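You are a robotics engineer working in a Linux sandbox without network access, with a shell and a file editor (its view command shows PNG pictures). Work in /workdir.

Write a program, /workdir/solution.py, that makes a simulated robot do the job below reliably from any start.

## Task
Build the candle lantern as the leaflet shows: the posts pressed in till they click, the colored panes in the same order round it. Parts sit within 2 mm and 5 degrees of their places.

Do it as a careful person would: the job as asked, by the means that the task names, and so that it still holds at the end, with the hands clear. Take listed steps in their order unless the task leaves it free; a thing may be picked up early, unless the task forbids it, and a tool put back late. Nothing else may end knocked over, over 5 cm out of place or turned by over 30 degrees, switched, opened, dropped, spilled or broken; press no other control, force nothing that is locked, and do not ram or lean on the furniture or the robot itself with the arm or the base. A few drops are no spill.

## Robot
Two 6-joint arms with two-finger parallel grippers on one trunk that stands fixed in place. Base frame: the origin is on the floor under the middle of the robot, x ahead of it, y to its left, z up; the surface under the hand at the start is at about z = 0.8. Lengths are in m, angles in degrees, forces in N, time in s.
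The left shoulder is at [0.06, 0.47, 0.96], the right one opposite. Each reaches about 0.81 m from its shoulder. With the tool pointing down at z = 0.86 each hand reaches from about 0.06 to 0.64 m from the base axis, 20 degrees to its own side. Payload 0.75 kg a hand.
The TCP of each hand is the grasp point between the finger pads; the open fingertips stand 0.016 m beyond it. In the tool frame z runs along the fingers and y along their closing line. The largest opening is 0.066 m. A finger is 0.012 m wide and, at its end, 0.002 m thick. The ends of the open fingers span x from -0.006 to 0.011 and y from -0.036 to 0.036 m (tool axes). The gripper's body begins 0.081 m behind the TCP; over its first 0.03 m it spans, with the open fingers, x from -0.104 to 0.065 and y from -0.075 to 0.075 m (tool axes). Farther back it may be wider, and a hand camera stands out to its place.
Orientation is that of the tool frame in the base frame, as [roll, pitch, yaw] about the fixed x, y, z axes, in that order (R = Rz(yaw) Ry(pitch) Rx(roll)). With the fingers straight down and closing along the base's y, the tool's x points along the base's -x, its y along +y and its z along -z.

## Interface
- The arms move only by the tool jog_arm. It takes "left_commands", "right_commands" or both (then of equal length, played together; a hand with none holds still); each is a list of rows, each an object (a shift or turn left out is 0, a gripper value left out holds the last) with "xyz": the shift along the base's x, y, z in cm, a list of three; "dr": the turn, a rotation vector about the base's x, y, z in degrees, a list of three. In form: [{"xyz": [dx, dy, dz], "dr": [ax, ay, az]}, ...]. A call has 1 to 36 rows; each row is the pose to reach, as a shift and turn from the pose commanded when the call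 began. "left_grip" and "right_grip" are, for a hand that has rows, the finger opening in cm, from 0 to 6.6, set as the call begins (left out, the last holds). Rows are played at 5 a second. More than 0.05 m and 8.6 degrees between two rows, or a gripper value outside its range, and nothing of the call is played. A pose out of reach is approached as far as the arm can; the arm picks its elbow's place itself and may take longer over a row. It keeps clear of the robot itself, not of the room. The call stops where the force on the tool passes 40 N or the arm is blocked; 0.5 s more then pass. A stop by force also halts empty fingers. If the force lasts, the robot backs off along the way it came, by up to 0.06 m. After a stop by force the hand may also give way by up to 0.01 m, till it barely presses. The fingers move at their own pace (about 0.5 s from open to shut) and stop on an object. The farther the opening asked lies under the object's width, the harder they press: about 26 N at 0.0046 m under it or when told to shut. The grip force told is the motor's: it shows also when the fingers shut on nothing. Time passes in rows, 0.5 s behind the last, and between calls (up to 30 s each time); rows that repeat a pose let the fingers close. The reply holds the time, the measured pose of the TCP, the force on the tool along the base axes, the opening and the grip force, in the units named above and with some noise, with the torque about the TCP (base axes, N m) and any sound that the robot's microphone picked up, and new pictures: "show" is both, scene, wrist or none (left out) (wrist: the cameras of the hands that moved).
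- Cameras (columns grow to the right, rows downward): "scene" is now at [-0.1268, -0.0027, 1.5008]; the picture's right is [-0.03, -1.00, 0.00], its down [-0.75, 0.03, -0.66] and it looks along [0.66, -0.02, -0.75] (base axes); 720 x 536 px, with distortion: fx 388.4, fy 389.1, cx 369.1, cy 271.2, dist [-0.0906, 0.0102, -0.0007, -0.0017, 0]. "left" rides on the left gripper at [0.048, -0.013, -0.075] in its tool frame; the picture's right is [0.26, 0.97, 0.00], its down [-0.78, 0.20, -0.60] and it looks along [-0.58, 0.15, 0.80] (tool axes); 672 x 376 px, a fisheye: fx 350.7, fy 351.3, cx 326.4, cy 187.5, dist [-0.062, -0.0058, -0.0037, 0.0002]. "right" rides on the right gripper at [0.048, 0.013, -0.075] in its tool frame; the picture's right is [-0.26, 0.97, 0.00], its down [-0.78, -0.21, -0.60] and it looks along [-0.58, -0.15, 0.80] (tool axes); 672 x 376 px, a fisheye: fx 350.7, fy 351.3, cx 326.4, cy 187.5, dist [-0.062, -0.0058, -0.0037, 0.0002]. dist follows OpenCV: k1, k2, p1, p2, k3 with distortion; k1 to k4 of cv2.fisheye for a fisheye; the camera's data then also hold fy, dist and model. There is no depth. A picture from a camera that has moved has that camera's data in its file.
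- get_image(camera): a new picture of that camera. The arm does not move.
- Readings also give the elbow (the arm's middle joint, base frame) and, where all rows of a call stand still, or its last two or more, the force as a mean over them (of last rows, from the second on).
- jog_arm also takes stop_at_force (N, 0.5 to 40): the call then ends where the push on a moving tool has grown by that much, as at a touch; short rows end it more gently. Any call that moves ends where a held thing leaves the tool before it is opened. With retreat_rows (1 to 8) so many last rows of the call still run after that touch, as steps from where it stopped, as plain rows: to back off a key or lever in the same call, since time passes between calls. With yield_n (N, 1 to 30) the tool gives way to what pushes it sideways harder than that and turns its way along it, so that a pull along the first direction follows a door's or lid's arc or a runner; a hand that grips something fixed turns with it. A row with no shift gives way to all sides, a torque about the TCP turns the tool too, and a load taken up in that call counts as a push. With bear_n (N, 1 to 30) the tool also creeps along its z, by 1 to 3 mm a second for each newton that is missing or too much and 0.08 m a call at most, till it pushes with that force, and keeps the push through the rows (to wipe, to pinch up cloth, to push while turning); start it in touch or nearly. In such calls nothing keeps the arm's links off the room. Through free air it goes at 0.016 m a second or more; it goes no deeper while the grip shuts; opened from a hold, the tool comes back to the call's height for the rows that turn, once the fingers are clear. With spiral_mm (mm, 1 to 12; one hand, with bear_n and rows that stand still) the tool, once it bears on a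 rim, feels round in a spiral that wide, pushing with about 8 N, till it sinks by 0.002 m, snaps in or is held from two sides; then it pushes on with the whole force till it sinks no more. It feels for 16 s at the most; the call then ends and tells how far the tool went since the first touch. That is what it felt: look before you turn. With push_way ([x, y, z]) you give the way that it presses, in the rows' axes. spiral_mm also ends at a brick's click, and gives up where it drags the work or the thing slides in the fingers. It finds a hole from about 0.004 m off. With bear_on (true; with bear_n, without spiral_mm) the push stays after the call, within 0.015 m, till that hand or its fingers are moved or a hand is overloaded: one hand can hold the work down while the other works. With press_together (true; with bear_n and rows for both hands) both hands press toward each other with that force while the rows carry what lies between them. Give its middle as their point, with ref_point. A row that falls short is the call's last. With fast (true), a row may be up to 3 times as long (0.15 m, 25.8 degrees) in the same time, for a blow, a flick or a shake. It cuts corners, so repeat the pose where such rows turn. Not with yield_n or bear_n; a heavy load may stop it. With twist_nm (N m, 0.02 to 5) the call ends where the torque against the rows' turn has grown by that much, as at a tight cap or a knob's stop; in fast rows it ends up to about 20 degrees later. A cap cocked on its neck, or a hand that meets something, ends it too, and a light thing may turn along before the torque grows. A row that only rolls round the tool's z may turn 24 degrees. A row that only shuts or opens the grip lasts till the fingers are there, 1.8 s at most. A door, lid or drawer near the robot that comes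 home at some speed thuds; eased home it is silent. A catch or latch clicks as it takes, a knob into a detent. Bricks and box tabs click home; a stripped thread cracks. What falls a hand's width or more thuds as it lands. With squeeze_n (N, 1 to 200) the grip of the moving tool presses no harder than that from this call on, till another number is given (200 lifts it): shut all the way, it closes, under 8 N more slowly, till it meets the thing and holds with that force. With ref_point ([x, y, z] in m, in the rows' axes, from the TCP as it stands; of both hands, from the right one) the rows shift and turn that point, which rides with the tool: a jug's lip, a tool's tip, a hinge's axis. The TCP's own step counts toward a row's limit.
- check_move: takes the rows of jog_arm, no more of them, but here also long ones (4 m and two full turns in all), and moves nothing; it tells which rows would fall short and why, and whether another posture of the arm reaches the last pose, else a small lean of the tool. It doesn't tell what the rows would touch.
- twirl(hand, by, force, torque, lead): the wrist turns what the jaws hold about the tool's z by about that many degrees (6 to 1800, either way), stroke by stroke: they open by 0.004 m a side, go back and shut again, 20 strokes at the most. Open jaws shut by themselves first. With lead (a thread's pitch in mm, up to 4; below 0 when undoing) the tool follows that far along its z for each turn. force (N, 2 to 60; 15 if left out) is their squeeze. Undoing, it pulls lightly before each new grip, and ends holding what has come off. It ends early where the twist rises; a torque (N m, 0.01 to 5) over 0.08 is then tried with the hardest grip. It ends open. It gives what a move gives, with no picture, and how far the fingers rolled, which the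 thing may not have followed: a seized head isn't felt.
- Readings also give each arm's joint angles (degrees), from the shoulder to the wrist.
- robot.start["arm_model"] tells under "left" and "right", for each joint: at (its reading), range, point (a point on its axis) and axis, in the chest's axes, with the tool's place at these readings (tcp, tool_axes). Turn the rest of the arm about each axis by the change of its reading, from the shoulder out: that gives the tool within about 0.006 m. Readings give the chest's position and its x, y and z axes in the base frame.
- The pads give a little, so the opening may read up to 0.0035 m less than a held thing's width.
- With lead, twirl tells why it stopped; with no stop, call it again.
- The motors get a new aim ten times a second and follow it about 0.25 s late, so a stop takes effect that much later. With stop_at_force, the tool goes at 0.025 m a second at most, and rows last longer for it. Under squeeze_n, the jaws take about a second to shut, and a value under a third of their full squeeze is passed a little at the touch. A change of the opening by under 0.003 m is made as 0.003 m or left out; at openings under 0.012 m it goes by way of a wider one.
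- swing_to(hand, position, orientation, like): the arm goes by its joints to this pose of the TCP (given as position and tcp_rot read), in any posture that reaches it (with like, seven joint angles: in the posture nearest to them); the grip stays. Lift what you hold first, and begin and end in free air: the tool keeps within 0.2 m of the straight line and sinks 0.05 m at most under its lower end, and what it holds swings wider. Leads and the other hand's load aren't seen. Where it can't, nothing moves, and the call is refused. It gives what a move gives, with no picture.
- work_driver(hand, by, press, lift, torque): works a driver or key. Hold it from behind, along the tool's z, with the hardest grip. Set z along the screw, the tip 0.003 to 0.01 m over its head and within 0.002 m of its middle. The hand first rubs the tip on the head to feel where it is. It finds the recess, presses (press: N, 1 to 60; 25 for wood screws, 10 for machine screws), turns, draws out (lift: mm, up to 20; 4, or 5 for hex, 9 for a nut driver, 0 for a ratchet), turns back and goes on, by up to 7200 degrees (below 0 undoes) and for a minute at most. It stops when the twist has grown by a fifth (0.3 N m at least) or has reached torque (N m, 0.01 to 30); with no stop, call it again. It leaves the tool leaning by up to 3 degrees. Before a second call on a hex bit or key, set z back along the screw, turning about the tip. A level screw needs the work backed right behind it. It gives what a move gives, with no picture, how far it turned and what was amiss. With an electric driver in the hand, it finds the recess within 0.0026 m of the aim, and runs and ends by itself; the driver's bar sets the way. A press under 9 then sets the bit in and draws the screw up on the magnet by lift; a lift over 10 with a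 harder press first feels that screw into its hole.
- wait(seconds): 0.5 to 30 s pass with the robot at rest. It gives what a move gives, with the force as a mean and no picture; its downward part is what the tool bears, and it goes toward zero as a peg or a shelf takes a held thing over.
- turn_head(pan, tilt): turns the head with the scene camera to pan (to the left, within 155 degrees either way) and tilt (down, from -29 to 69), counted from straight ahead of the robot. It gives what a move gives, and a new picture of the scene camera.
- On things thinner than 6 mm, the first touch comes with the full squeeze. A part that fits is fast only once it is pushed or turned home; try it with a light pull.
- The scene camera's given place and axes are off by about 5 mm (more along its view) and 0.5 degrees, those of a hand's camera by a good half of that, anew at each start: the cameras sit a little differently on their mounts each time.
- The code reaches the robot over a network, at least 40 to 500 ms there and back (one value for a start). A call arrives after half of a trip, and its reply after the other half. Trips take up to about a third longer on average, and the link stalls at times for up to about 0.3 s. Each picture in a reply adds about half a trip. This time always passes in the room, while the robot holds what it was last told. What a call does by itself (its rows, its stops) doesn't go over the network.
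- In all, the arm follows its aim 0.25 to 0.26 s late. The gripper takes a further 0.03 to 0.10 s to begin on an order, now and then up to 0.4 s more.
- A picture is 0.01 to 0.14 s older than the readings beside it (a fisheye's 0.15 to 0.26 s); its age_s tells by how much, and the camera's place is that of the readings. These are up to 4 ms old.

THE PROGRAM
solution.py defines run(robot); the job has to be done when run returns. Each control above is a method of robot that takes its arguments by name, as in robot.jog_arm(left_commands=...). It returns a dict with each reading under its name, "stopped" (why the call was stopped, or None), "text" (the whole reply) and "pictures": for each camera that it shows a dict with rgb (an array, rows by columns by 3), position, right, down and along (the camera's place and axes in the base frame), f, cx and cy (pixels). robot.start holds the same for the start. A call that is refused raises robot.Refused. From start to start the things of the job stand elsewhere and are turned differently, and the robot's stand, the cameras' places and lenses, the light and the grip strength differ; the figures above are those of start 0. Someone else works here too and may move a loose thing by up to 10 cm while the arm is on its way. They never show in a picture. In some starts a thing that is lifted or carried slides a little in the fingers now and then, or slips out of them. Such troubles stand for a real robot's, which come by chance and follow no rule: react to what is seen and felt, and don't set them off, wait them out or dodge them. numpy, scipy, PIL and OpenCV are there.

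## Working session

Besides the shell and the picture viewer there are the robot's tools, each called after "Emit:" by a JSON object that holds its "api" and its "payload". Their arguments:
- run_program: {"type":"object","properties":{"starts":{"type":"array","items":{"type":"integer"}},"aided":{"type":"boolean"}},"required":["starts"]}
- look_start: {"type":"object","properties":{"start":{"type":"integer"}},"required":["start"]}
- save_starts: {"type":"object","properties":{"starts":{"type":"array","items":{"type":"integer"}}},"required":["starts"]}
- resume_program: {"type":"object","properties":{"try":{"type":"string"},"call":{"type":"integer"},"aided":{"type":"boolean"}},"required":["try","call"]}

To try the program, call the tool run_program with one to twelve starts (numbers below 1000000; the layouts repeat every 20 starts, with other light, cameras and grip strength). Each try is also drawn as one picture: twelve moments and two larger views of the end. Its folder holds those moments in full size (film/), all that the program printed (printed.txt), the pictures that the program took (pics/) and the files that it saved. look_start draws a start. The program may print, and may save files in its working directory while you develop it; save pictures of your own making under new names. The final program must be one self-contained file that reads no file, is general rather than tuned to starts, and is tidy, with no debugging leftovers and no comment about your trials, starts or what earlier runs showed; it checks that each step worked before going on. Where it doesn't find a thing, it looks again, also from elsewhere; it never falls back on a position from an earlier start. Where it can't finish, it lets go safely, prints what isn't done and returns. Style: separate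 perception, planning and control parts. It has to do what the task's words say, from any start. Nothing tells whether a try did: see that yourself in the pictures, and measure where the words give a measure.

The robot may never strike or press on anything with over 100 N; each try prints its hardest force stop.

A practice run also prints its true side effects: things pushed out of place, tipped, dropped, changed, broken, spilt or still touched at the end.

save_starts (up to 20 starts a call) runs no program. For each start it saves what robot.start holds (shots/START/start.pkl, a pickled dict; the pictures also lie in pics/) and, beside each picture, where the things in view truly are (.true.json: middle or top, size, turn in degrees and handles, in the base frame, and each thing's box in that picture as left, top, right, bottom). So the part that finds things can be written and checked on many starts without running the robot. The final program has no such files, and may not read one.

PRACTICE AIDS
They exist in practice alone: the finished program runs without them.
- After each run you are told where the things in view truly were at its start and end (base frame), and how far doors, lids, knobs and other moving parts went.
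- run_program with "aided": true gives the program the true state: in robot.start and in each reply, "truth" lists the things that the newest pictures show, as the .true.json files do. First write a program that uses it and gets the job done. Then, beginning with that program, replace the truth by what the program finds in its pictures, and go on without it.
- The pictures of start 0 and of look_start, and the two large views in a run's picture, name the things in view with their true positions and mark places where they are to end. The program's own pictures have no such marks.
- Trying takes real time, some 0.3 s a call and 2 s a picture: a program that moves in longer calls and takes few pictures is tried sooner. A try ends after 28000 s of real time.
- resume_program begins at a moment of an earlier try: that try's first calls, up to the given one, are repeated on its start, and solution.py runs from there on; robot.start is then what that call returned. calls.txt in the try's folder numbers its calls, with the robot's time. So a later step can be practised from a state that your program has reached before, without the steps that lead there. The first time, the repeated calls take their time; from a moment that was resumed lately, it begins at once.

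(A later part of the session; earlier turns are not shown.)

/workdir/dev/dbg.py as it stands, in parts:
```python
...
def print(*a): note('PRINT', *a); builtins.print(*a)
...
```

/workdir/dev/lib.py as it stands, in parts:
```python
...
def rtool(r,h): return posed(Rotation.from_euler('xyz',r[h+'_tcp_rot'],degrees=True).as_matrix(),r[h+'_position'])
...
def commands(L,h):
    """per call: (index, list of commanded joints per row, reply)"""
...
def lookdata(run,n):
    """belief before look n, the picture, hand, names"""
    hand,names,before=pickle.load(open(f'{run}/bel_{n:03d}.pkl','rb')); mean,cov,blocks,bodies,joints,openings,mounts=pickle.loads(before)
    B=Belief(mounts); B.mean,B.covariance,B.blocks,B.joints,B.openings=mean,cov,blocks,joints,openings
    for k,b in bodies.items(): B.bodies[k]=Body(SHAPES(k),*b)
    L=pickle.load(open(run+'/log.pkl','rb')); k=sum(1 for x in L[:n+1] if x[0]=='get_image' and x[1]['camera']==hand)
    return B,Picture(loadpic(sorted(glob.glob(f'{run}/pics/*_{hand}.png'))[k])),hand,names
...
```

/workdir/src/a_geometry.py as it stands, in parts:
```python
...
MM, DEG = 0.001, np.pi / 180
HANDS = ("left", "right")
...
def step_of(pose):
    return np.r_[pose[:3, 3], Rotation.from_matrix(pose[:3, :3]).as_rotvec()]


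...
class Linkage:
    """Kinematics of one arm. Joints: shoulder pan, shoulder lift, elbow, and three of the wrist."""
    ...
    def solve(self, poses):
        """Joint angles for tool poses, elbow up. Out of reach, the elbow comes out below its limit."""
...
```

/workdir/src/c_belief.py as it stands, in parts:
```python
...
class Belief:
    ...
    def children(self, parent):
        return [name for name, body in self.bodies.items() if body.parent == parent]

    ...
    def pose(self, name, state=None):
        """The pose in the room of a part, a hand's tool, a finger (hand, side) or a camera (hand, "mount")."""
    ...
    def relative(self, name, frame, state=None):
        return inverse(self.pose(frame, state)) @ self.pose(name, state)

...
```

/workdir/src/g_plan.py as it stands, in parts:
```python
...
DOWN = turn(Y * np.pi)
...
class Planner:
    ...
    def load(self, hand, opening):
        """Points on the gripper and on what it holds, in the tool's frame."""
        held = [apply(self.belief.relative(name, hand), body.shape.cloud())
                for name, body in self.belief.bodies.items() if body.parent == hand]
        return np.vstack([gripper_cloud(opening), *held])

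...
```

```bash
cd /workdir && cat > tmp/j.py <<'E'
exec(open('/workdir/dev/lib.py').read())
run,a,b=sys.argv[1],int(sys.argv[2]),int(sys.argv[3])
L=pickle.load(open(run+'/log.pkl','rb'))
for h in HANDS:
  for i,C,r in commands(L,h):
    if a<=i<=b: print(i,h[0],'cmd',C[-1]/DEG,'q',Linkage(h).solve(rtool(r,h))/DEG,'F',r[h+'_contact_force'], 'tcp',np.array(r[h+'_position'])*1000)
for n in range(a,b):
    if glob.glob(f'{run}/bel_{n:03d}.pkl'):
        B,pic,h,names=lookdata(run,n); print(n,'plinth',step_of(B.pose('plinth'))*[1e3,1e3,1e3,1/DEG,1/DEG,1/DEG], [ (k,step_of(B.relative(k,h)@DOWN)*[1e3,1e3,1e3,1/DEG,1/DEG,1/DEG]) for k in B.children(h)])
E
python3 tmp/j.py runs/021_start12 288 345; ls runs/021_start12 | head -5
```

```text
289 r cmd [ 46.61  19.38  71.47  20.    74.4  -59.04] q [ 46.56  20.5   72.6   19.97  74.59 -59.27] F [-4.0, -3.8, -3.7] tcp [ 358.8  -58.7 1019.9]
291 r cmd [ 56.16  37.07  42.97  12.74  84.75 -41.54] q [ 56.13  38.51  42.88  12.44  85.41 -41.71] F [-6.9, -9.7, -5.3] tcp [ 345.    31.6 1012.2]
293 r cmd [ 56.52  36.01  47.14  12.62  81.27 -42.19] q [ 56.18  38.51  47.07  12.43  81.49 -42.08] F [7.9, 10.6, 1.2] tcp [345.9  33.3 990.2]
295 r cmd [ 56.54  36.23  47.84  12.61  80.88 -42.08] q [ 56.18  38.39  47.5   12.52  81.4  -42.16] F [3.5, 5.7, 0.6] tcp [345.1  32.6 989. ]
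297 r cmd [ 56.7   35.91  48.57  12.71  79.88 -39.59] q [ 56.5   36.77  49.73  12.46  79.49 -39.8 ] F [2.4, 2.5, 0.5] tcp [342.1  33.1 993.3]
299 r cmd [ 56.71  36.31  50.36  12.65  78.13 -38.94] q [ 56.53  36.95  50.31  12.55  78.26 -39.2 ] F [1.8, 0.8, 4.4] tcp [343.1  35.4 989.1]
300 r cmd [ 57.04  36.48  48.48  12.01  79.8  -38.55] q [ 56.86  37.17  48.48  11.89  80.   -38.62] F [2.0, 1.0, 2.3] tcp [341.7  35.7 996. ]
302 r cmd [ 56.71  35.27  51.69  12.07  77.17 -38.62] q [ 56.81  35.97  52.14  12.09  76.77 -38.73] F [5.4, 8.1, 6.9] tcp [341.5  34.9 988.7]
303 r cmd [ 56.5   35.89  49.9   12.27  78.82 -38.73] q [ 56.7   36.34  50.3   12.14  78.82 -38.64] F [0.4, 2.0, 2.3] tcp [341.5  33.7 994.5]
305 r cmd [ 56.54  34.48  54.08  12.32  75.09 -38.64] q [ 56.69  35.29  53.6   12.27  75.22 -38.67] F [4.3, 6.7, 8.6] tcp [342.5  34.7 988.1]
306 r cmd [ 56.82  34.97  51.88  12.45  76.86 -38.67] q [ 56.7   35.56  52.47  12.26  76.59 -38.67] F [2.5, 3.0, 1.7] tcp [341.7  34.1 991. ]
308 r cmd [ 56.95  33.01  57.6   12.43  71.21 -39.25] q [ 56.72  33.52  57.55  12.41  70.9  -39.2 ] F [5.3, 6.3, 8.2] tcp [343.   35.2 985.6]
309 r cmd [ 56.31  32.21  57.25  12.59  72.23 -39.68] q [ 56.67  32.48  58.06  12.44  71.96 -39.63] F [0.0, 0.7, 2.4] tcp [340.   30.3 991.7]
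311 r cmd [ 56.42  31.35  61.43  12.61  67.65 -40.11] q [ 56.6   31.65  61.33  12.87  67.81 -40.29] F [0.6, 2.4, 8.0] tcp [341.6  32.  984.1]
312 r cmd [ 56.92  31.03  60.2   13.05  68.87 -40.29] q [ 56.64  31.58  60.37  12.93  69.05 -40.26] F [1.4, 1.3, 2.5] tcp [340.4  31.8 989.5]
314 r cmd [ 56.96  31.27  59.97  13.11  68.8  -39.67] q [ 56.73  31.65  60.72  13.25  68.5  -39.99] F [-0.7, 0.2, 2.0] tcp [339.2  33.3 987.5]
316 r cmd [ 56.34  31.25  60.04  13.43  68.77 -39.99] q [ 56.59  31.56  60.73  13.41  68.97 -39.99] F [-0.9, 0.1, 1.1] tcp [339.   31.6 987.9]
318 r cmd [ 56.34  31.76  61.01  13.6   67.68 -39.99] q [ 56.53  31.69  61.39  13.66  67.31 -40.1 ] F [1.9, 3.0, 9.1] tcp [341.1  34.2 984.5]
319 r cmd [ 56.23  31.76  59.11  13.05  69.23 -39.62] q [ 56.49  31.87  60.24  13.01  68.71 -39.89] F [0.1, 1.3, 2.2] tcp [342.5  32.6 987.9]
321 r cmd [ 56.53  31.1   62.44  13.18  65.56 -40.74] q [ 56.42  31.31  62.37  13.35  65.47 -40.81] F [3.8, 4.6, 9.4] tcp [344.7  34.8 983.9]
322 r cmd [ 56.73  30.43  61.79  13.54  66.53 -40.81] q [ 56.47  31.06  62.43  13.37  66.35 -40.76] F [2.2, 2.5, 2.5] tcp [342.2  32.6 985. ]
324 r cmd [ 56.68  30.28  64.15  13.55  63.73 -41.47] q [ 56.5   30.43  64.23  13.62  63.55 -41.47] F [3.2, 3.5, 9.3] tcp [343.5  34.7 983.2]
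325 r cmd [ 57.2   29.89  62.93  12.89  64.88 -40.77] q [ 57.02  30.42  63.29  12.73  65.06 -40.84] F [1.0, 0.1, 1.8] tcp [339.9  34.7 986.9]
327 r cmd [ 56.77  29.7   65.41  12.9   61.98 -41.32] q [ 56.99  29.93  65.32  12.88  61.71 -41.04] F [2.5, 4.2, 9.3] tcp [342.6  37.  983. ]
328 r cmd [ 56.26  29.    64.77  13.06  63.01 -41.77] q [ 56.45  29.32  65.49  13.14  62.82 -41.86] F [-0.5, 1.2, 1.3] tcp [343.9  31.3 986.7]
330 r cmd [ 56.7   28.77  67.46  13.31  59.62 -41.86] q [ 56.49  29.09  67.07  13.35  59.96 -41.91] F [1.7, 1.7, 9.0] tcp [345.8  34.  982.6]
331 r cmd [ 57.12  28.76  65.6   12.67  60.98 -41.26] q [ 56.78  29.24  65.81  12.52  61.4  -41.54] F [-0.9, -2.0, 1.0] tcp [344.8  34.4 986.8]
333 r cmd [ 55.66  28.44  66.57  15.12  59.91 -46.86] q [ 55.53  29.27  66.66  15.12  60.22 -46.89] F [0.1, 0.5, 1.8] tcp [350.3  32.9 984.4]
335 r cmd [ 56.59  28.43  66.6   14.24  59.43 -44.93] q [ 56.08  28.96  67.14  14.38  59.83 -45.57] F [-1.0, -2.6, 0.3] tcp [347.   33.8 984.3]
337 r cmd [ 54.81  29.21  65.21  16.79  61.42 -51.51] q [ 55.06  29.82  65.6   16.6   61.88 -51.39] F [-3.1, -2.8, 0.3] tcp [349.6  32.5 984.9]
339 r cmd [ 55.34  29.    65.62  16.82  61.11 -50.61] q [ 55.18  29.78  65.38  16.49  61.57 -50.49] F [1.6, 1.1, 2.2] tcp [349.9  34.3 987.1]
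341 r cmd [ 55.77  28.65  66.15  15.77  60.69 -49.01] q [ 55.62  29.3   66.6   15.76  60.7  -49.  ] F [1.5, 1.6, 1.4] tcp [347.1  33.5 984.4]
343 r cmd [ 55.37  29.36  66.73  15.96  59.95 -49.  ] q [ 55.64  29.46  66.77  15.96  60.27 -48.96] F [-5.2, -6.8, 5.6] tcp [347.1  34.5 982.4]
344 r cmd [ 55.2   27.69  67.8   16.17  60.02 -49.44] q [ 55.39  28.44  67.5   16.18  60.41 -49.46] F [-0.8, 0.6, 1.9] tcp [346.7  30.7 987.8]
288 plinth [346.    26.3  818.28   0.03   0.01   5.02] [('top', array([14.84,  0.  , 51.39,  0.  , 14.65,  0.  ]))]
290 plinth [346.    26.3  818.28   0.03   0.01   5.02] [('top', array([15.36, -0.06, 51.25, -0.1 , 15.34,  0.08]))]
292 plinth [346.56  25.86 818.32   0.02   0.03   5.02] [('top', array([15.39, -0.03, 51.23, -0.12, 15.13, -0.  ]))]
294 plinth [346.75  25.81 818.34   0.02   0.04   4.97] [('top', array([15.39, -0.03, 51.23, -0.14, 15.09, -0.01]))]
296 plinth [346.82  25.91 818.34   0.01   0.04   5.01] [('top', array([15.39, -0.03, 51.24, -0.15, 15.07, -0.02]))]
298 plinth [345.47  28.43 818.34   0.02   0.04   2.42] [('top', array([15.39, -0.02, 51.24, -0.16, 15.08, -0.02]))]
301 plinth [344.85  28.57 818.34   0.02   0.03   1.83] [('top', array([15.39, -0.02, 51.24, -0.16, 15.06, -0.03]))]
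304 plinth [344.18  27.66 818.34   0.02   0.04   1.86] [('top', array([16.22,  0.03, 50.95, -0.25, 15.61, -0.29]))]
307 plinth [343.91  26.87 818.34   0.02   0.04   1.71] [('top', array([16.07,  0.44, 50.63, -0.79, 16.36, -0.18]))]
310 plinth [343.66  26.52 818.34   0.02   0.04   1.9 ] [('top', array([17.04,  1.5 , 49.55, -2.12, 18.03, -0.33]))]
313 plinth [343.66  26.52 818.34   0.02   0.04   1.9 ] [('top', array([17.29,  2.05, 46.39, -2.65, 19.63, -0.14]))]
315 plinth [343.66  26.52 818.34   0.02   0.04   1.9 ] [('top', array([18.32,  1.9 , 45.34, -2.61, 19.72, -0.6 ]))]
317 plinth [343.66  26.52 818.34   0.02   0.04   1.9 ] [('top', array([18.32,  1.89, 45.34, -2.6 , 19.71, -0.6 ]))]
320 plinth [343.66  26.52 818.34   0.02   0.04   1.9 ] [('top', array([18.3 ,  1.89, 45.36, -2.58, 19.68, -0.59]))]
323 plinth [343.66  26.52 818.34   0.02   0.04   1.9 ] [('top', array([18.85,  2.51, 44.66, -3.21, 21.02,  0.05]))]
326 plinth [343.66  26.52 818.34   0.02   0.04   1.9 ] [('top', array([19.48,  3.53, 43.84, -4.25, 21.46,  0.34]))]
329 plinth [343.66  26.52 818.34   0.02   0.04   1.9 ] [('top', array([19.84,  4.24, 43.07, -5.02, 22.17,  0.62]))]
332 plinth [343.72  27.03 818.34   0.02   0.05   1.32] [('top', array([20.54,  5.28, 42.06, -6.14, 23.23,  1.01]))]
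334 plinth [346.25  26.33 818.35   0.02   0.05   4.86] [('top', array([20.64,  5.6 , 41.45, -6.44, 24.34,  1.15]))]
336 plinth [345.36  27.71 818.35   0.02   0.04   3.59] [('top', array([20.66,  5.59, 41.47, -6.45, 24.27,  1.16]))]
338 plinth [349.65  25.4  818.35   0.02   0.05   8.36] [('top', array([20.68,  5.59, 41.47, -6.44, 24.23,  1.17]))]
340 plinth [348.78  25.4  818.35   0.02   0.05   7.4 ] [('top', array([20.69,  5.59, 41.48, -6.45, 24.2 ,  1.18]))]
342 plinth [347.75  25.16 818.35   0.02   0.05   6.52] [('top', array([20.69,  5.59, 41.48, -6.45, 24.17,  1.18]))]
bel_007.pkl
bel_009.pkl
bel_011.pkl
bel_013.pkl
bel_015.pkl
```

```bash
cd /workdir && cat dev/mont.py; python3 dev/mont.py tmp/a.png 2 0.6 0 runs/021_start12/ov_290_right.jpg runs/021_start12/ov_294_right.jpg runs/021_start12/ov_310_right.jpg runs/021_start12/ov_332_right.jpg
```

```text
import sys, cv2, numpy as np
# usage: mont.py out cols scale rot files...
out,cols,scale,rot=sys.argv[1],int(sys.argv[2]),float(sys.argv[3]),int(sys.argv[4])
ims=[]
for f in sys.argv[5:]:
    im=cv2.imread(f)
    if rot and 'scene' not in f: im=im[::-1,::-1].copy()
    im=cv2.resize(im,None,fx=scale,fy=scale,interpolation=cv2.INTER_CUBIC if scale>1 else cv2.INTER_AREA)
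    cv2.putText(im,f.split('/')[-1][:-4],(4,14),0,0.5,(0,0,255),1)
    ims.append(im)
H=max(i.shape[0] for i in ims);W=max(i.shape[1] for i in ims)
rows=-(-len(ims)//cols)
M=np.zeros((rows*H,cols*W,3),np.uint8)
for k,im in enumerate(ims):
    r,c=divmod(k,cols); M[r*H:r*H+im.shape[0],c*W:c*W+im.shape[1]]=im
cv2.imwrite(out,M)
```

View /workdir/tmp/a.png

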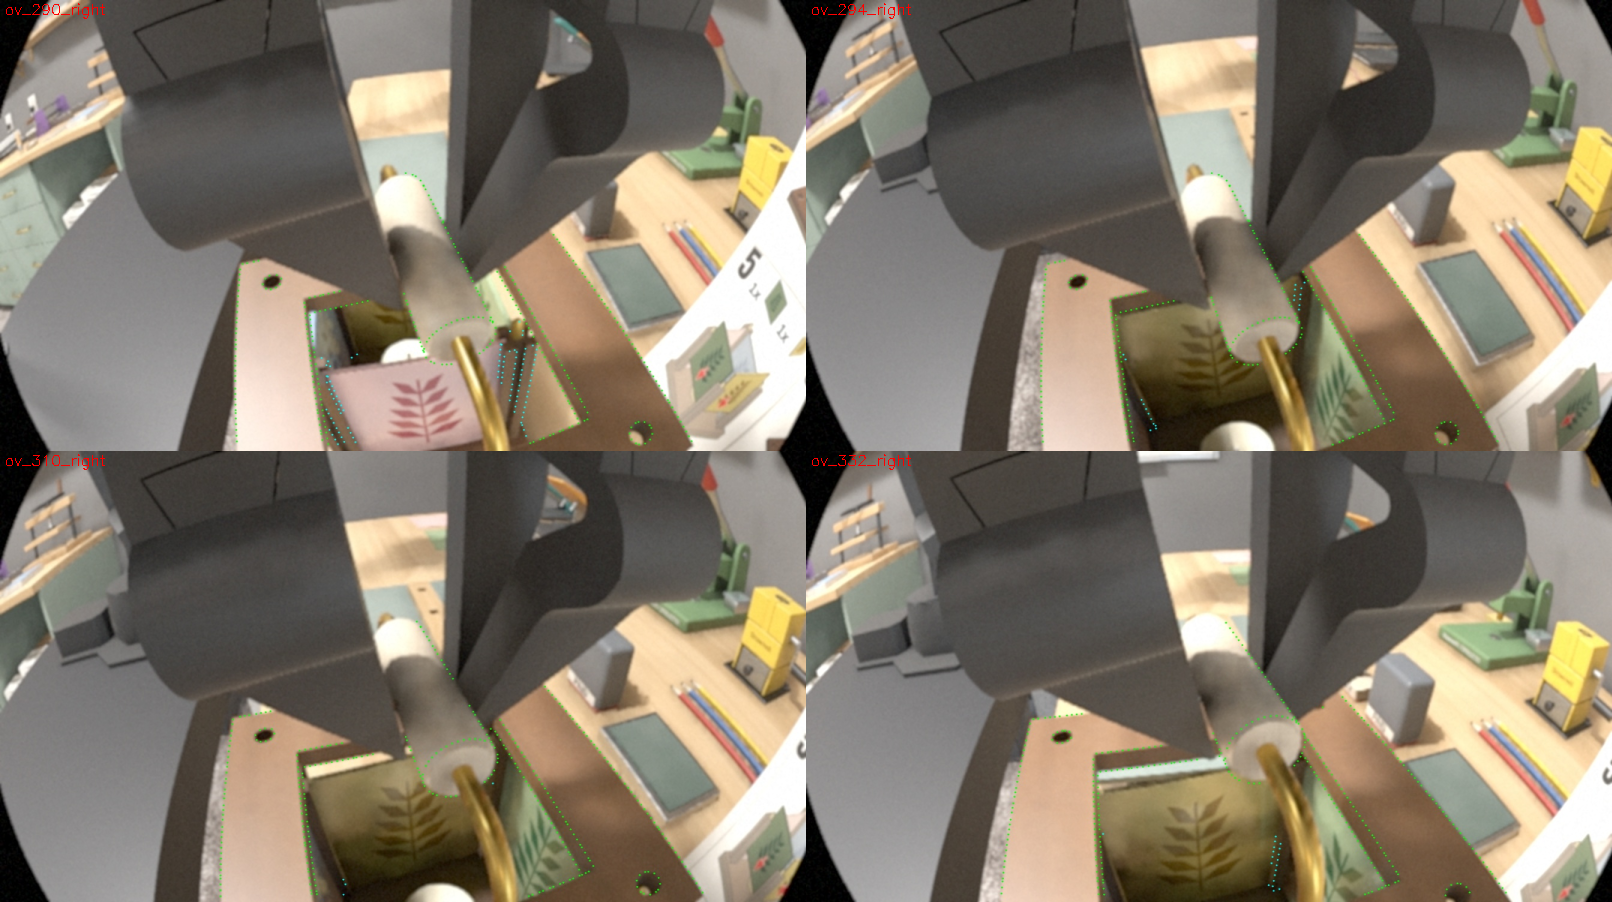

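```bash
cd /workdir && awk '/===== first/,/===== second/' runs/021_start11/out.txt | cut -c1-150 | grep -v look | head -70; python3 tmp/j.py runs/021_start11 66 80 | cut -c1-200
```

```text
===== first post
hold first post [ 0.    2.74 39.22] mm [ 18.8 -18.8  88.6] deg tilt 24
reach first post [0.07 0.61 1.44] mm [ 0.1 -0.2  0.1] deg
gripped #57 t134 F [4.6, -5.7, 0.7] w 0.0148 
held [ 0.02 -2.46  0.3 ] mm [-1.1  0.   0.5] deg
  hover [[-0.95, 0.34, 5.43], [-0.95, 0.34, 5.39]] side 0.83 dq [ 0.08 -0.42  0.71  0.   -0.44  0.  ]
  hover [[-0.43, 0.62, 4.52], [-0.43, 0.66, 4.47]] side 0.29 dq [-0.03  0.25 -0.24  0.    0.34  0.  ]
  hover [[0.41, 0.1, 4.45], [0.41, 0.14, 4.44]] side 0.46 dq [-0.03  0.2  -0.12  0.    0.02 -0.31]
  hover [[0.64, 0.3, 2.13], [0.64, 0.27, 2.11]] side 0.60 dq [-0.05 -0.1   0.03  0.   -0.01  0.  ]
  hover [[0.29, -0.57, 2.32], [0.29, -0.59, 2.3]] side 0.15 dq [ 0.01  0.1  -0.31  0.    0.18  0.  ]
  SINK [0. 0.] [[-1.75, 1.3, -0.61], [-1.75, 1.28, -0.67]] F [-8.7 12.2  4. ] free -0.2
  hover [[-0.63, 1.41, 2.83], [-0.63, 1.4, 2.78]] side 0.50 dq [-0.05 -0.14  0.18  0.    0.24  0.  ]
  hover [[0.49, 0.16, 3.31], [0.49, 0.13, 3.3]] side 0.34 dq [-0.03  0.02  0.02  0.   -0.07  0.  ]
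  hover [[0.7, 0.27, 2.18], [0.7, 0.24, 2.18]] side 0.73 dq [-0.07  0.03 -0.22  0.    0.22  0.  ]
  hover [[-0.2, 0.13, 3.06], [-0.2, 0.09, 3.08]] side 0.39 dq [ 0.04 -0.19  0.4   0.   -0.32  0.  ]
  hover [[0.45, 0.06, 3.03], [0.45, 0.03, 3.06]] side 0.66 dq [ 0.18  0.15 -0.4  -0.7   0.23  0.61]
  hover [[-0.3, 2.2, 1.78], [-0.3, 2.12, 1.74]] side 2.41 dq [ 0.35  0.7  -2.02 -1.76  2.21  2.  ]
  SINK [0. 0.] [[-4.93, 0.41, 0.25], [-4.93, 0.5, 0.22]] F [-4.2  6.2  3.5] free 1.2
  hover [[1.18, 1.97, 2.82], [1.18, 1.96, 2.84]] side 2.07 dq [-0.17 -0.29  0.52  0.   -0.2  -0.31]
  hover [[-0.08, -0.36, 2.97], [-0.08, -0.39, 2.99]] side 0.49 dq [ 0.04 -0.05  0.11  0.   -0.16  0.  ]
  hover [[-0.07, 0.58, 3.38], [-0.07, 0.53, 3.41]] side 0.03 dq [ 0.   -0.26  0.59  0.   -0.43  0.  ]
  SINK [0. 0.] [[-2.58, 2.92, -0.17], [-2.58, 2.91, -0.21]] F [-7.3  9.3  1.7] free -1.6
  hover [[0.83, 0.29, 3.09], [0.83, 0.28, 3.12]] side 0.52 dq [-0.05  0.09 -0.16  0.    0.14  0.  ]
  hover [[1.95, -0.82, 2.56], [1.94, -0.83, 2.65]] side 0.87 dq [ 0.26  0.24 -0.64 -0.95  0.11  0.5 ]
  hover [[1.06, 0.86, 3.25], [1.06, 0.86, 3.25]] side 1.07 dq [-0.1  -0.01  0.06  0.   -0.    0.  ]
  hover [[1.02, 0.33, 2.98], [1.02, 0.35, 3.01]] side 0.70 dq [-0.05 -0.05  0.09  0.   -0.09 -0.31]
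  hover [[0.68, -0.21, 2.96], [0.68, -0.26, 2.96]] side 0.02 dq [ 0.    0.05 -0.1   0.    0.01  0.  ]
  SINK [0.35 0.  ] [[-2.05, 2.1, -0.3], [-2.05, 2.1, -0.35]] F [-7.6 10.4  3.7] free 0.8
  hover [[-0.13, 0.75, 3.99], [-0.13, 0.71, 3.98]] side 0.57 dq [-0.05  0.12 -0.07  0.    0.14  0.  ]
  hover [[0.43, -0.07, 2.85], [0.43, -0.11, 2.88]] side 0.38 dq [-0.04  0.03 -0.07  0.   -0.05  0.  ]
  hover [[-0.21, 0.8, 3.69], [-0.21, 0.74, 3.74]] side 0.68 dq [ 0.22 -0.08  0.18 -0.79 -0.16  0.65]
  hover [[-0.55, 0.65, 3.68], [-0.55, 0.68, 3.64]] side 0.54 dq [-0.05  0.32 -0.55  0.    0.64  0.  ]
  hover [[-0.37, 1.19, 3.89], [-0.37, 1.21, 3.88]] side 0.92 dq [-0.08  0.19 -0.25  0.    0.44  0.  ]
  hover [[0.52, -0.04, 3.08], [0.52, -0.03, 3.15]] side 0.45 dq [-0.02 -0.17  0.4   0.   -0.47 -0.38]
  SINK [-0.35  0.  ] [[-1.5, 2.14, -0.57], [-1.5, 2.17, -0.56]] F [-7.9 11.   6.3] free 0.5
  hover [[-1.72, 2.77, 3.42], [-1.72, 2.75, 3.43]] side 0.06 dq [ 0.01 -0.62  1.22  0.   -0.38  0.  ]
  SINK [0.   0.35] [[-2.2, 4.35, -0.46], [-2.2, 4.39, -0.45]] F [-5.1  5.5  2.3] free -1.5
  hover [[-0.13, 1.31, 3.27], [-0.13, 1.28, 3.28]] side 0.68 dq [-0.06 -0.41  0.83  0.   -0.42  0.  ]
  hover [[-1.53, 0.56, 2.84], [-1.53, 0.59, 2.85]] side 0.83 dq [ 0.09 -0.51  0.93  0.   -0.41 -0.33]
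  hover [[-0.42, 0.8, 3.17], [-0.42, 0.79, 3.17]] side 1.14 dq [ 0.28  0.57 -1.32 -1.1   1.38  0.94]
  hover [[-0.08, 0.24, 3.1], [-0.08, 0.2, 3.11]] side 0.00 dq [ 0.   -0.34  0.7   0.   -0.5   0.  ]
  SINK [ 0.   -0.35] [[-2.49, 2.7, -0.57], [-2.49, 2.69, -0.62]] F [-5.4  8.3  2.6] free -1.1
  hover [[0.14, 1.03, 3.43], [0.14, 1.0, 3.46]] side 0.57 dq [-0.05 -0.19  0.44  0.   -0.23  0.  ]
  hover [[0.1, 1.04, 2.71], [0.1, 1.04, 2.74]] side 0.81 dq [-0.07  0.04 -0.15  0.    0.36  0.  ]
  hover [[-0.79, 1.02, 2.94], [-0.79, 1.06, 2.97]] side 0.50 dq [ 0.25  0.11 -0.4  -0.79  0.63  0.26]
  hover [[1.19, 0.14, 2.42], [1.19, 0.15, 2.44]] side 1.04 dq [-0.1   0.09 -0.27  0.    0.13  0.  ]
  hover [[0.61, -0.21, 2.27], [0.61, -0.21, 2.3]] side 0.25 dq [-0.02 -0.03 -0.05  0.   -0.04  0.  ]
  hover [[1.19, -0.22, 2.73], [1.19, -0.23, 2.78]] side 0.63 dq [-0.06  0.   -0.01  0.   -0.19  0.  ]
  SINK [0. 0.] [[-0.51, 1.38, -1.63], [-0.51, 1.4, -1.59]] F [-3.4  5.4  5.3] free 0.1
  hover [[1.12, 0.31, 3.66], [1.12, 0.32, 3.76]] side 0.70 dq [ 0.29  0.1  -0.16 -0.95 -0.09  0.33]
  hover [[0.24, 0.47, 2.74], [0.24, 0.47, 2.73]] side 0.01 dq [ 0.    0.01 -0.07  0.    0.12  0.  ]
  SINK [0.35 0.35] [[0.34, 1.77, -1.0], [0.34, 1.78, -0.96]] F [-8.1 12.4  5.1] free 0.1
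  hover [[-0.27, -0.32, 3.31], [-0.27, -0.31, 3.35]] side 0.11 dq [ 0.02 -0.08  0.24  0.   -0.21 -0.27]
  SINK [-0.35 -0.35] [[-2.32, 2.67, -0.16], [-2.32, 2.67, -0.17]] F [-1.7  3.2  5.1] free 1.0
  hover [[0.54, -0.69, 2.75], [0.54, -0.71, 2.78]] side 0.56 dq [ 0.25  0.36 -0.86 -0.77  0.62  0.67]
  hover [[1.04, 0.18, 1.79], [1.04, 0.15, 1.77]] side 0.86 dq [-0.08 -0.06 -0.12  0.    0.19  0.  ]
  hover [[0.82, 0.32, 2.78], [0.82, 0.26, 2.8]] side 0.48 dq [-0.04 -0.3   0.57  0.   -0.43  0.  ]
  hover [[0.46, 0.32, 2.22], [0.46, 0.25, 2.25]] side 0.20 dq [-0.02 -0.37  0.59  0.   -0.36  0.  ]
  SINK [ 0.35 -0.35] [[-3.34, 3.46, -0.18], [-3.34, 3.45, -0.24]] F [ 1.6 -1.4  5.1] free -0.6
  hover [[0.28, 1.34, 3.08], [0.28, 1.27, 3.09]] side 1.58 dq [ 0.24  0.57 -1.3  -1.13  1.14  1.19]
  hover [[-0.82, 1.44, 3.53], [-0.82, 1.44, 3.52]] side 0.38 dq [-0.03  0.05 -0.04  0.    0.31  0.  ]
  hover [[0.16, -0.1, 1.58], [0.16, -0.11, 1.59]] side 0.14 dq [-0.01  0.1  -0.44  0.    0.32  0.  ]
  SINK [-0.35  0.35] [[-1.74, 2.76, -0.63], [-1.74, 2.78, -0.63]] F [-3.1  6.5  4.8] free 1.4
  hover [[0.53, 1.68, 3.37], [0.53, 1.7, 3.41]] side 0.83 dq [-0.05 -0.35  0.73  0.   -0.27 -0.4 ]
  hover [[0.61, 1.04, 2.99], [0.61, 1.04, 3.04]] side 0.70 dq [ 0.21 -0.08  0.02 -0.77  0.14  0.36]
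  hover [[0.7, 0.22, 1.89], [0.7, 0.2, 1.9]] side 0.01 dq [ 0.   -0.27  0.33  0.   -0.19  0.  ]
  SINK [0.7 0. ] [[-1.22, 2.28, 0.03], [-1.22, 2.3, -0.01]] F [-3.4  5.2  5.2] free -0.2
  hover [[-0.49, 0.08, 2.34], [-0.49, 0.07, 2.34]] side 0.14 dq [-0.01 -0.07  0.02  0.    0.    0.  ]
  SINK [-0.7  0. ] [[-2.39, 1.56, -0.3], [-2.39, 1.57, -0.34]] F [-6.2  9.9  4.3] free 0.1
  hover [[1.02, 1.57, 2.07], [1.02, 1.55, 2.1]] side 1.28 dq [-0.12 -0.11  0.05  0.    0.05  0.  ]
67 l cmd [ 54.16  47.71  52.01  19.67  57.7  -44.67] q [ 53.86  48.43  52.72  19.66  58.16 -44.65] F [-4.8, 7.2, 1.3] tcp [386.1 -73.4 878.7]
69 l cmd [ 53.68  47.83  51.86  19.9   57.89 -44.65] q [ 53.85  48.43  52.78  19.67  58.39 -44.67] F [-6.5, 9.4, 0.0] tcp [385.4 -72.7 878.1]
71 l cmd [ 53.68  47.86  51.95  19.92  57.83 -45.15] q [ 53.86  48.61  52.81  19.86  58.32 -45.19] F [-7.2, 9.8, 0.3] tcp [384.9 -72.9 876.2]
73 l cmd [ 53.55  47.75  52.09  20.11  57.76 -45.19] q [ 53.77  48.52  52.95  19.95  58.06 -45.24] F [-4.8, 5.8, -0.2] tcp [385.9 -72.8 876.7]
75 l cmd [ 53.87  48.95  51.61  20.2   57.4  -45.24] q [ 53.75  49.15  52.39  19.97  57.73 -45.29] F [-8.7, 12.2, 4.0] tcp [387.7 -74.6 873.8]
76 l cmd [ 53.97  47.83  51.91  20.22  57.7  -45.29] q [ 53.77  48.71  52.56  19.95  58.14 -45.27] F [-6.4, 9.9, -0.7] tcp [386.5 -73.7 877. ]
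78 l cmd [ 53.48  47.78  51.99  20.2   57.89 -45.27] q [ 53.74  48.54  52.75  20.04  58.49 -45.34] F [-6.8, 8.0, 0.9] tcp [385.4 -72.5 877.4]
80 l cmd [ 53.53  47.78  52.02  20.29  57.91 -45.34] q [ 53.72  48.58  52.9   20.18  58.25 -45.32] F [-7.0, 9.0, 0.5] tcp [385.5 -72.6 876.4]
66 plinth [336.92 -12.01 818.09   0.21  -0.14  85.92] [('first post', array([20.56,  0.06, 33.79, 19.45, 19.78, 87.69]))]
68 plinth [336.88 -11.91 818.1    0.22  -0.13  85.9 ] [('first post', array([20.56,  0.08, 33.87, 19.44, 19.78, 87.67]))]
70 plinth [336.95 -11.86 818.1    0.23  -0.13  85.89] [('first post', array([20.55,  0.1 , 33.93, 19.4 , 19.77, 87.65]))]
72 plinth [336.83 -11.82 818.1    0.26  -0.13  85.89] [('first post', array([20.54,  0.11, 33.97, 19.37, 19.76, 87.63]))]
74 plinth [336.79 -11.75 818.1    0.26  -0.13  85.89] [('first post', array([20.54,  0.11, 33.99, 19.35, 19.76, 87.63]))]
77 plinth [336.87 -11.9  818.1    0.25  -0.13  85.9 ] [('first post', array([20.54,  0.12, 34.01, 19.35, 19.76, 87.63]))]
79 plinth [337.02 -11.62 818.09   0.25  -0.13  85.87] [('first post', array([20.53,  0.13, 34.04, 19.34, 19.75, 87.65]))]
```

```bash
cd /workdir && for s in 1 6 11 12; do echo S$s; grep -E '^  press|RESULT.*post|STOPPED' runs/021_start$s/out.txt | sed -E 's/Sighting\(points=([0-9]+), match=([0-9.]{3,4})[0-9]*\)/\1 \2/' | cut -c1-170; done; python3 - <<'E'
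import pickle
for s in (1,6,11,12):
    L=pickle.load(open(f'/workdir/runs/021_start{s}/log.pkl','rb'))
    print(s,sorted({round(r.get('left_grasp_force',0)) for _,_,r in L})[-4:], {str(r.get('heard')) for _,_,r in L})
E
```

```text
S1
  press 12 #77 t151 F [-2.3, 1.2, 7.7] w 0.015 
  press 20 #78 t153 F [3.1, -2.9, 15.0] w 0.015 
  press 28 #79 t155 F [5.6, -3.1, 16.7] w 0.015  ('heard', 'snap')
RESULT first post 110 0.94 [ 0.26 -0.01 -1.09] mm [-0.2  0.2  0.6] deg ('true', [0.504, 0.172, 0.869], 4.0, 0, ('rel', [47.6, 47.6, 0.5]))
  press 12 #126 t240 F [-1.1, 1.7, 5.1] w 0.015 
  press 20 #127 t242 F [3.8, -2.6, 13.1] w 0.015 
  press 28 #128 t244 F [5.3, -4.7, 16.7] w 0.015 
  press 36 #129 t246 F [1.6, -0.1, 18.0] w 0.015 
  press 44 #130 t248 F [-2.9, 3.5, 20.4] w 0.015  ('heard', 'snap')
RESULT second post 202 0.90 [ 0.39  0.1  -1.32] mm [0.3 0.3 1.7] deg ('true', [0.509, 0.078, 0.869], -86.0, 0, ('rel', [48.6, -47.6, 0.5]))
  press 12 #163 t311 F [-1.8, 2.3, 9.0] w 0.015 
  press 20 #164 t313 F [-1.8, 1.6, 12.6] w 0.015 
  press 28 #165 t315 F [1.1, -1.1, 17.2] w 0.015  ('heard', 'snap')
RESULT third post 128 0.89 [-0.44  0.13  1.52] mm [ 0.3 -0.1  1. ] deg ('true', [0.407, 0.168, 0.869], -86.0, 0, ('rel', [-48.6, 47.6, 0.5]))
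  press 12 #194 t372 F [-4.5, 4.6, 7.4] w 0.015 
  press 20 #195 t373 F [-3.1, 3.5, 12.5] w 0.015 
  press 28 #196 t375 F [-2.3, 2.2, 17.1] w 0.015 
  press 36 #197 t377 F [-0.3, 2.0, 18.9] w 0.015  ('heard', 'snap')
RESULT fourth post 73 0.91 [ 0.32  0.05 -2.28] mm [-0.2  0.2 -0.7] deg ('true', [0.412, 0.072, 0.869], -86.0, 0, ('rel', [-47.6, -48.6, 0.5]))
S6
  press 12 #76 t159 F [0.3, 0.4, 9.7] w 0.0152 
  press 20 #77 t161 F [0.4, 0.0, 12.5] w 0.0152 
  press 28 #78 t163 F [1.0, -3.2, 15.2] w 0.0152  ('heard', 'snap')
RESULT first post 179 0.87 [ 0.94  0.63 -1.73] mm [ 0.1 -0.1  2.2] deg ('true', [0.396, 0.039, 0.869], 177.0, 0, ('rel', [48.6, -48.5, 0.5]))
  press 12 #103 t217 F [6.7, -7.2, 11.3] w 0.0152 
  press 20 #104 t219 F [-4.5, 4.8, 9.8] w 0.0152 
  press 28 #105 t221 F [3.9, -4.6, 15.9] w 0.0152 
  press 36 #106 t222 F [-2.0, 1.6, 17.3] w 0.0152  ('heard', 'snap')
RESULT second post 131 0.94 [-0.5   0.5  -1.28] mm [-0.2 -0.2  0.4] deg ('true', [0.492, 0.033, 0.869], 87.0, 0, ('rel', [-48.6, -47.6, 0.5]))
  press 12 #186 t377 F [2.7, -6.1, 10.0] w 0.0149 
  press 20 #187 t379 F [3.1, -8.1, 12.1] w 0.0149  ('heard', 'snap')
RESULT third post 198 0.78 [-0.03  1.05 -0.6 ] mm [-0.6 -0.   1.2] deg ('true', [0.387, -0.051, 0.869], 174.0, 0, ('rel', [47.2, 48.2, 0.5]))
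  press 12 #246 t522 F [-2.4, 5.2, 5.6] w 0.0152 
  press 20 #247 t524 F [1.9, -1.9, 15.5] w 0.0152 
  press 28 #248 t526 F [0.2, -0.9, 15.9] w 0.0152  ('heard', 'snap')
RESULT fourth post 67 0.79 [ 0.82  0.53 -1.99] mm [-0.1 -0.1 -0.2] deg ('true', [0.394, 0.037, 0.869], 179.0, 0, ('rel', [-47.8, 48.2, 0.5]))
S11
  press 12 #313 t552 F [-3.1, 5.1, 6.4] w 0.0148 
  press 20 #314 t554 F [5.6, -8.6, 13.0] w 0.0148 
  press 28 #315 t556 F [1.0, -3.7, 13.4] w 0.0148  ('heard', 'snap')
RESULT first post 162 0.95 [-0.29  0.64 -0.65] mm [-0.1  0.  -0.2] deg ('true', [0.378, -0.052, 0.869], 87.0, 0, ('rel', [47.5, 48.6, 0.5]))
  press 12 #340 t606 F [3.6, -7.7, 12.6] w 0.0152 
  press 20 #341 t608 F [3.3, -7.9, 15.2] w 0.0152  ('heard', 'snap')
RESULT second post 77 0.94 [ 0.65  0.42 -1.81] mm [ 0.4  0.2 -0.4] deg ('true', [0.282, -0.047, 0.869], 87.0, 0, ('rel', [47.6, -47.6, 0.5]))
  press 12 #369 t666 F [1.3, -2.1, 10.4] w 0.0152 
  press 20 #370 t668 F [0.6, -1.5, 14.8] w 0.0152 
  press 28 #371 t670 F [3.3, -4.1, 19.5] w 0.0152 
  press 36 #372 t672 F [3.5, -4.6, 21.6] w 0.0152  ('heard', 'snap')
RESULT third post 77 0.81 [ 0.86  0.67 -1.66] mm [ 0.2 -0.5  0.3] deg ('true', [0.383, 0.044, 0.869], 177.0, 0, ('rel', [-48.6, 48.5, 0.5]))
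  press 12 #399 t724 F [-1.6, 2.2, 6.8] w 0.0152  ('heard', 'snap')
RESULT fourth post 77 0.80 [ 0.93  0.64 -1.46] mm [ 0.2 -0.3  0.3] deg ('true', [0.287, 0.049, 0.869], 177.0, 0, ('rel', [-48.6, -47.6, 0.5]))
S12
  press 12 #62 t135 F [-0.2, -0.6, 10.8] w 0.0151 
  press 20 #63 t137 F [-2.5, 1.8, 13.6] w 0.0151 
  press 28 #64 t139 F [-0.4, 0.3, 16.1] w 0.0151  ('heard', 'snap')
RESULT first post 76 0.93 [ 0.71  0.15 -0.99] mm [ 0.3  0.1 -0.4] deg ('true', [0.359, 0.142, 0.869], -56.0, 0, ('rel', [-48.3, 48.2, 0.5]))
  press 12 #89 t183 F [-4.2, 4.3, 7.5] w 0.0151 
  press 20 #90 t184 F [-0.1, 1.6, 12.7] w 0.0151 
  press 28 #91 t186 F [-2.3, 2.9, 16.8] w 0.0151 
  press 36 #92 t188 F [-2.0, 3.8, 20.0] w 0.0151 
  press 44 #93 t190 F [-3.3, 4.0, 20.7] w 0.0151  ('heard', 'snap')
RESULT second post 86 0.95 [ 0.95 -0.   -0.85] mm [ 0.3 -0.3  0.8] deg ('true', [0.412, 0.063, 0.869], -56.0, 0, ('rel', [48.2, 48.3, 0.5]))
  press 12 #120 t240 F [-3.0, 3.9, 9.2] w 0.0151  ('heard', 'snap')
RESULT third post 84 0.82 [ 0.13 -0.12 -1.62] mm [-0.2  0.2 -0.7] deg ('true', [0.279, 0.089, 0.869], -56.0, 0, ('rel', [-47.7, -47.4, 0.5]))
  press 12 #153 t302 F [-1.6, 1.4, 11.2] w 0.0151 
  press 20 #154 t304 F [3.6, -4.8, 15.6] w 0.0151 
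  press 28 #155 t306 F [3.8, -5.2, 17.6] w 0.0151  ('heard', 'snap')
RESULT fourth post 80 0.81 [ 0.46  0.01 -3.03] mm [-0.4  0.4  0.6] deg ('true', [0.332, 0.009, 0.869], -55.0, 0, ('rel', [48.3, -48.2, 0.5]))
1 [0, 32, 33, 34] {'None', 'snap'}
6 [0, 32, 33, 34] {'None', 'snap'}
11 [0, 32, 33, 34] {'None', 'snap'}
12 [0, 31, 32, 33] {'None', 'snap'}
```

```bash
cd /workdir && python3 tmp/j.py runs/021_start1 124 132 | cut -c1-200;  python3 tmp/j.py runs/021_start12 87 95 | cut -c1-200; python3 - <<'E'
import pickle
L=pickle.load(open('/workdir/runs/021_start12/log.pkl','rb'))
print(L[93][2]['text']); print({k:v for k,v in L[93][2].items() if k not in ('text','truth')})
E
```

```text
125 l cmd [43.64 50.68 44.69 -9.36 75.5  49.76] q [43.64 52.16 44.09 -9.27 76.57 49.8 ] F [-1.2, 0.3, 1.0] tcp [513.8  80.5 868.1]
126 l cmd [43.64 52.29 44.44 -8.99 76.77 49.79] q [43.67 52.31 44.49 -9.34 76.39 49.92] F [-1.1, 1.7, 5.1] tcp [512.9  81.3 864.4]
127 l cmd [43.67 52.97 45.12 -8.78 76.75 49.91] q [43.6  52.56 44.02 -9.18 76.74 49.87] F [3.8, -2.6, 13.1] tcp [513.2  81.3 864.2]
128 l cmd [43.6  53.74 44.94 -8.36 77.26 49.87] q [43.44 52.6  43.9  -8.81 76.87 49.82] F [5.3, -4.7, 16.7] tcp [513.4  81.7 864.2]
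129 l cmd [43.44 54.31 45.11 -7.79 77.54 49.81] q [43.32 52.55 44.   -8.52 76.78 49.74] F [1.6, -0.1, 18.0] tcp [513.5  82.  864. ]
130 l cmd [43.32 54.79 45.5  -7.31 77.61 49.72] q [43.27 52.91 43.47 -8.23 77.09 49.79] F [-2.9, 3.5, 20.4] tcp [513.5  81.4 863. ]
131 l cmd [43.27 51.54 42.93 -8.35 77.02 49.79] q [43.3  53.02 43.27 -8.14 77.24 49.69] F [0.1, 0.6, -1.8] tcp [513.2  80.9 862.9]
132 l cmd [43.27 51.54 42.93 -8.35 77.02 49.79] q [43.31 53.03 43.24 -8.28 77.42 49.72] F [-0.6, -0.5, -1.0] tcp [513.1  81.5 863. ]
124 plinth [465.66 125.   818.49   0.12  -0.03   3.49] [('second post', array([12.41,  0.38, 43.19, -0.48, 12.27,  0.35]))]
88 l cmd [47.71 42.21 57.04  1.49 81.33 85.4 ] q [47.71 43.53 57.2   1.45 81.58 85.64] F [1.7, -0.9, -0.2] tcp [417.5  69.5 880.5]
89 l cmd [47.71 43.68 57.53  1.46 81.58 85.64] q [47.69 43.54 57.22  1.45 81.65 85.62] F [-4.2, 4.3, 7.5] tcp [417.4  69.9 880.4]
90 l cmd [47.69 44.16 57.81  1.44 81.64 85.62] q [47.69 43.39 57.55  1.45 81.37 85.61] F [-0.1, 1.6, 12.7] tcp [417.2  70.1 880.1]
91 l cmd [47.69 44.49 58.4   1.44 81.36 85.61] q [47.68 43.29 57.76  1.46 81.17 85.6 ] F [-2.3, 2.9, 16.8] tcp [417.2  70.2 880. ]
92 l cmd [47.68 44.87 58.86  1.44 81.15 85.6 ] q [47.67 43.34 57.66  1.46 81.22 85.59] F [-2.0, 3.8, 20.0] tcp [417.4  70.1 880. ]
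93 l cmd [47.67 45.4  59.02  1.43 81.19 85.59] q [47.66 43.54 57.45  1.46 81.32 85.68] F [-3.3, 4.0, 20.7] tcp [417.7  70.  879.2]
94 l cmd [47.66 42.27 56.93  1.48 81.35 85.68] q [47.68 43.84 56.85  1.42 82.22 85.81] F [-1.7, 1.1, -3.3] tcp [417.1  70.6 879.5]
95 l cmd [47.66 42.27 56.93  1.48 81.35 85.68] q [47.69 43.75 56.97  1.53 82.   85.8 ] F [1.6, -1.3, -0.6] tcp [417.   70.  879.7]
87 plinth [357.33  80.81 818.52   0.16  -0.07  34.17] [('second post', array([ 4.11, -0.49, 59.64,  0.74,  0.17,  0.51]))]
time_s: 189.7
left_position: [0.4177, 0.07, 0.8792]
left_tcp_rot: [177.8, -1.6, -141.7]
left_contact_force: [-3.3, 4.0, 20.7]
left_mean force: [-3.08, 3.67, 20.65]
left_moment: [-0.21, -0.29, -0.03]
left_width: 0.0151
left_grasp_force: 31.7
left_joint angles: [47.7, 43.6, 0.0, 57.4, 1.5, 81.3, 85.6]
left_elbow: [0.228, 0.2848, 1.136]
right_position: [0.2995, -0.5989, 1.0823]
right_tcp_rot: [-179.9, 0.1, 179.9]
right_contact_force: [-0.1, -0.2, 0.4]
right_mean force: [-0.07, 0.22, 0.01]
right_moment: [0.02, 0.02, -0.04]
right_width: 0.0659
right_grasp_force: 0.0
right_joint angles: [-28.2, -16.5, 0.0, 103.1, -0.1, 93.2, -28.2]
right_elbow: [0.0349, -0.457, 1.2651]
left joints allow a turn about the tool's z of: [260.0, -90.0]
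chest position: [-0.0001, -0.0002, 0.9599]
chest axes: [[1.0, 0.0, 0.0002], [0.0, 1.0, 0.0001], [-0.0002, -0.0001, 1.0]]
head pan, tilt: [0.0, 50.0]
heard: snap
{'stopped': None, 'time_s': 189.7, 'left_position': [0.4177, 0.07, 0.8792], 'left_tcp_rot': [177.8, -1.6, -141.7], 'left_contact_force': [-3.3, 4.0, 20.7], 'left_mean force': [-3.08, 3.67, 20.65], 'left_moment': [-0.21, -0.29, -0.03], 'left_width': 0.0151, 'left_grasp_force': 31.7, 'left_joint angles': [47.7, 43.6, 0.0, 57.4, 1.5, 81.3, 85.6], 'left_elbow': [0.228, 0.2848, 1.136], 'right_position': [0.2995, -0.5989, 1.0823], 'right_tcp_rot': [-179.9, 0.1, 179.9], 'right_contact_force': [-0.1, -0.2, 0.4], 'right_mean force': [-0.07, 0.22, 0.01], 'right_moment': [0.02, 0.02, -0.04], 'right_width': 0.0659, 'right_grasp_force': 0.0, 'right_joint angles': [-28.2, -16.5, 0.0, 103.1, -0.1, 93.2, -28.2], 'right_elbow': [0.0349, -0.457, 1.2651], "left joints allow a turn about the tool's z of": [260.0, -90.0], 'chest position': [-0.0001, -0.0002, 0.9599], 'chest axes': [[1.0, 0.0, 0.0002], [0.0, 1.0, 0.0001], [-0.0002, -0.0001, 1.0]], 'head pan, tilt': [0.0, 50.0], 'heard': 'snap'}
```

```bash
cd /workdir && awk '/===== top/,0' runs/021_start6/out.txt | cut -c1-150; python3 tmp/j.py runs/021_start6 395 425 | grep plinth | cut -c1-200 | tail -12
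```

```text
===== top
hold top [-7.  0. 54.] mm [ 0. -0.  0.] deg tilt 0
  look 418 right top:282/0.93
  look 420 right top:304/0.94
reach top [-0.2   0.72  1.19] mm [-0.2  0.1 -0.2] deg
gripped #422 t904 F [2.1, 0.3, -0.3] w 0.0106 
  look 424 right top:294/0.89
held [-0.59  1.31  3.78] mm [1.5 0.2 0. ] deg
  look 426 right top:293/0.87 plinth:23/0.78
  look 428 right top:294/0.90 plinth:18/0.78
  look 430 right top:295/0.88 plinth:14/0.86
  hover [[-0.56, 0.11, 5.61], [-0.56, 0.22, 5.67]] side 0.56 dq [-0.06 -0.1   0.11  0.   -0.17  0.  ]
  look 432 right top:295/0.90 plinth:12/0.92
  hover [[0.44, 0.55, 2.47], [0.44, 0.66, 2.6]] side 0.13 dq [-0.01 -0.24  0.33  0.   -0.11  0.  ]
  SINK [0. 0.] [[1.06, 0.57, -0.11], [1.06, 0.7, 0.75]] F [6.9 7.6 6.2] free 1.6
  look 435 right top:292/0.89 plinth:11/0.00
  hover [[-0.67, -0.5, 2.71], [-0.67, -0.46, 2.23]] side 0.15 dq [-0.01 -0.65  1.05  0.   -1.09  0.  ]
  SINK [0. 0.] [[0.32, 0.36, 0.23], [0.32, 0.45, 0.7]] F [5.7 6.7 6.6] free 1.9
  look 438 right top:294/0.89 plinth:4/0.00
  hover [[-0.34, -0.42, 4.17], [-0.34, -0.4, 3.57]] side 0.04 dq [ 0.   -0.76  1.51  0.   -1.46  0.  ]
  SINK [0. 0.] [[0.81, 0.49, 0.06], [0.81, 0.59, 0.73]] F [6.3 7.2 6.1] free 1.9
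  look 441 right top:297/0.88 plinth:17/0.94
  hover [[3.05, 0.54, 2.98], [3.05, 0.67, 2.26]] side 0.78 dq [ 0.07 -1.32  2.25  0.   -1.66  0.26]
  SINK [1.5 0. ] [[3.29, 0.77, -0.15], [3.29, 0.68, 0.5]] F [8.1 7.  6.3] free 1.2
  look 444 right top:299/0.88 plinth:14/1.00
  hover [[-2.02, 0.51, 5.44], [-2.02, 0.37, 4.77]] side 0.73 dq [-0.08 -0.56  1.39  0.   -1.33  0.  ]
  SINK [-1.5  0. ] [[-1.22, -0.53, -10.33], [-1.22, -0.59, -10.58]] F [7.9 8.4 2. ] free 1.4
  look 446 right top:297/0.86 plinth:16/1.00
  seen [[-1.79, -1.13, -10.42], [-1.79, -1.01, -10.78]]
lowered #447 t950 F [-6.2, -6.9, -3.9] w 0.0102 
[[-1.32, -1.52, -10.49], [-1.32, -1.4, -10.64]] release 0.0
  look 451 right plinth:21/0.95 top:287/0.93
RESULT top Sighting(points=287, match=0.9337979094076655) [-1.68  0.77 -0.21] mm [ 0.1 -0.3 -2.6] deg ('true', [0.436, -0.099, 0.947], -180.0, 0, ('re
PRINT END 964.4 left []
395 plinth [ 435.85 -100.74  818.85    0.09   -0.15 -178.76] []
397 plinth [ 435.82 -100.75  818.88    0.09   -0.16 -178.77] []
401 plinth [ 435.79 -100.75  818.89    0.09   -0.16 -178.78] [('yellow pane', array([10.26,  0.  , 86.02,  0.  , 15.14,  0.  ]))]
403 plinth [ 435.79 -100.75  818.89    0.09   -0.16 -178.78] [('yellow pane', array([12.  , -0.19, 84.82,  0.13, 17.45,  0.25]))]
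405 plinth [ 435.84 -100.76  818.87    0.09   -0.15 -178.77] [('yellow pane', array([11.82, -0.12, 84.82,  0.09, 17.35,  0.17]))]
407 plinth [ 436.02 -100.99  818.88    0.1    -0.15 -178.8 ] [('yellow pane', array([11.66, -0.09, 84.98,  0.06, 17.3 ,  0.13]))]
409 plinth [ 436.16 -101.06  818.9     0.11   -0.15 -178.78] [('yellow pane', array([11.56, -0.07, 85.08,  0.04, 17.27,  0.09]))]
411 plinth [ 436.19 -101.2   818.92    0.13   -0.16 -178.77] [('yellow pane', array([11.48, -0.06, 85.14,  0.03, 17.25,  0.07]))]
416 plinth [ 436.22 -101.26  818.92    0.15   -0.16 -178.75] []
418 plinth [ 435.84 -101.21  818.92    0.15   -0.16 -178.8 ] []
420 plinth [ 435.84 -101.2   818.92    0.15   -0.16 -178.8 ] []
424 plinth [ 435.84 -101.2   818.92    0.15   -0.16 -178.8 ] [('top', array([-6.4 ,  0.  , 52.8 , -0.  , -0.01,  0.  ]))]
```

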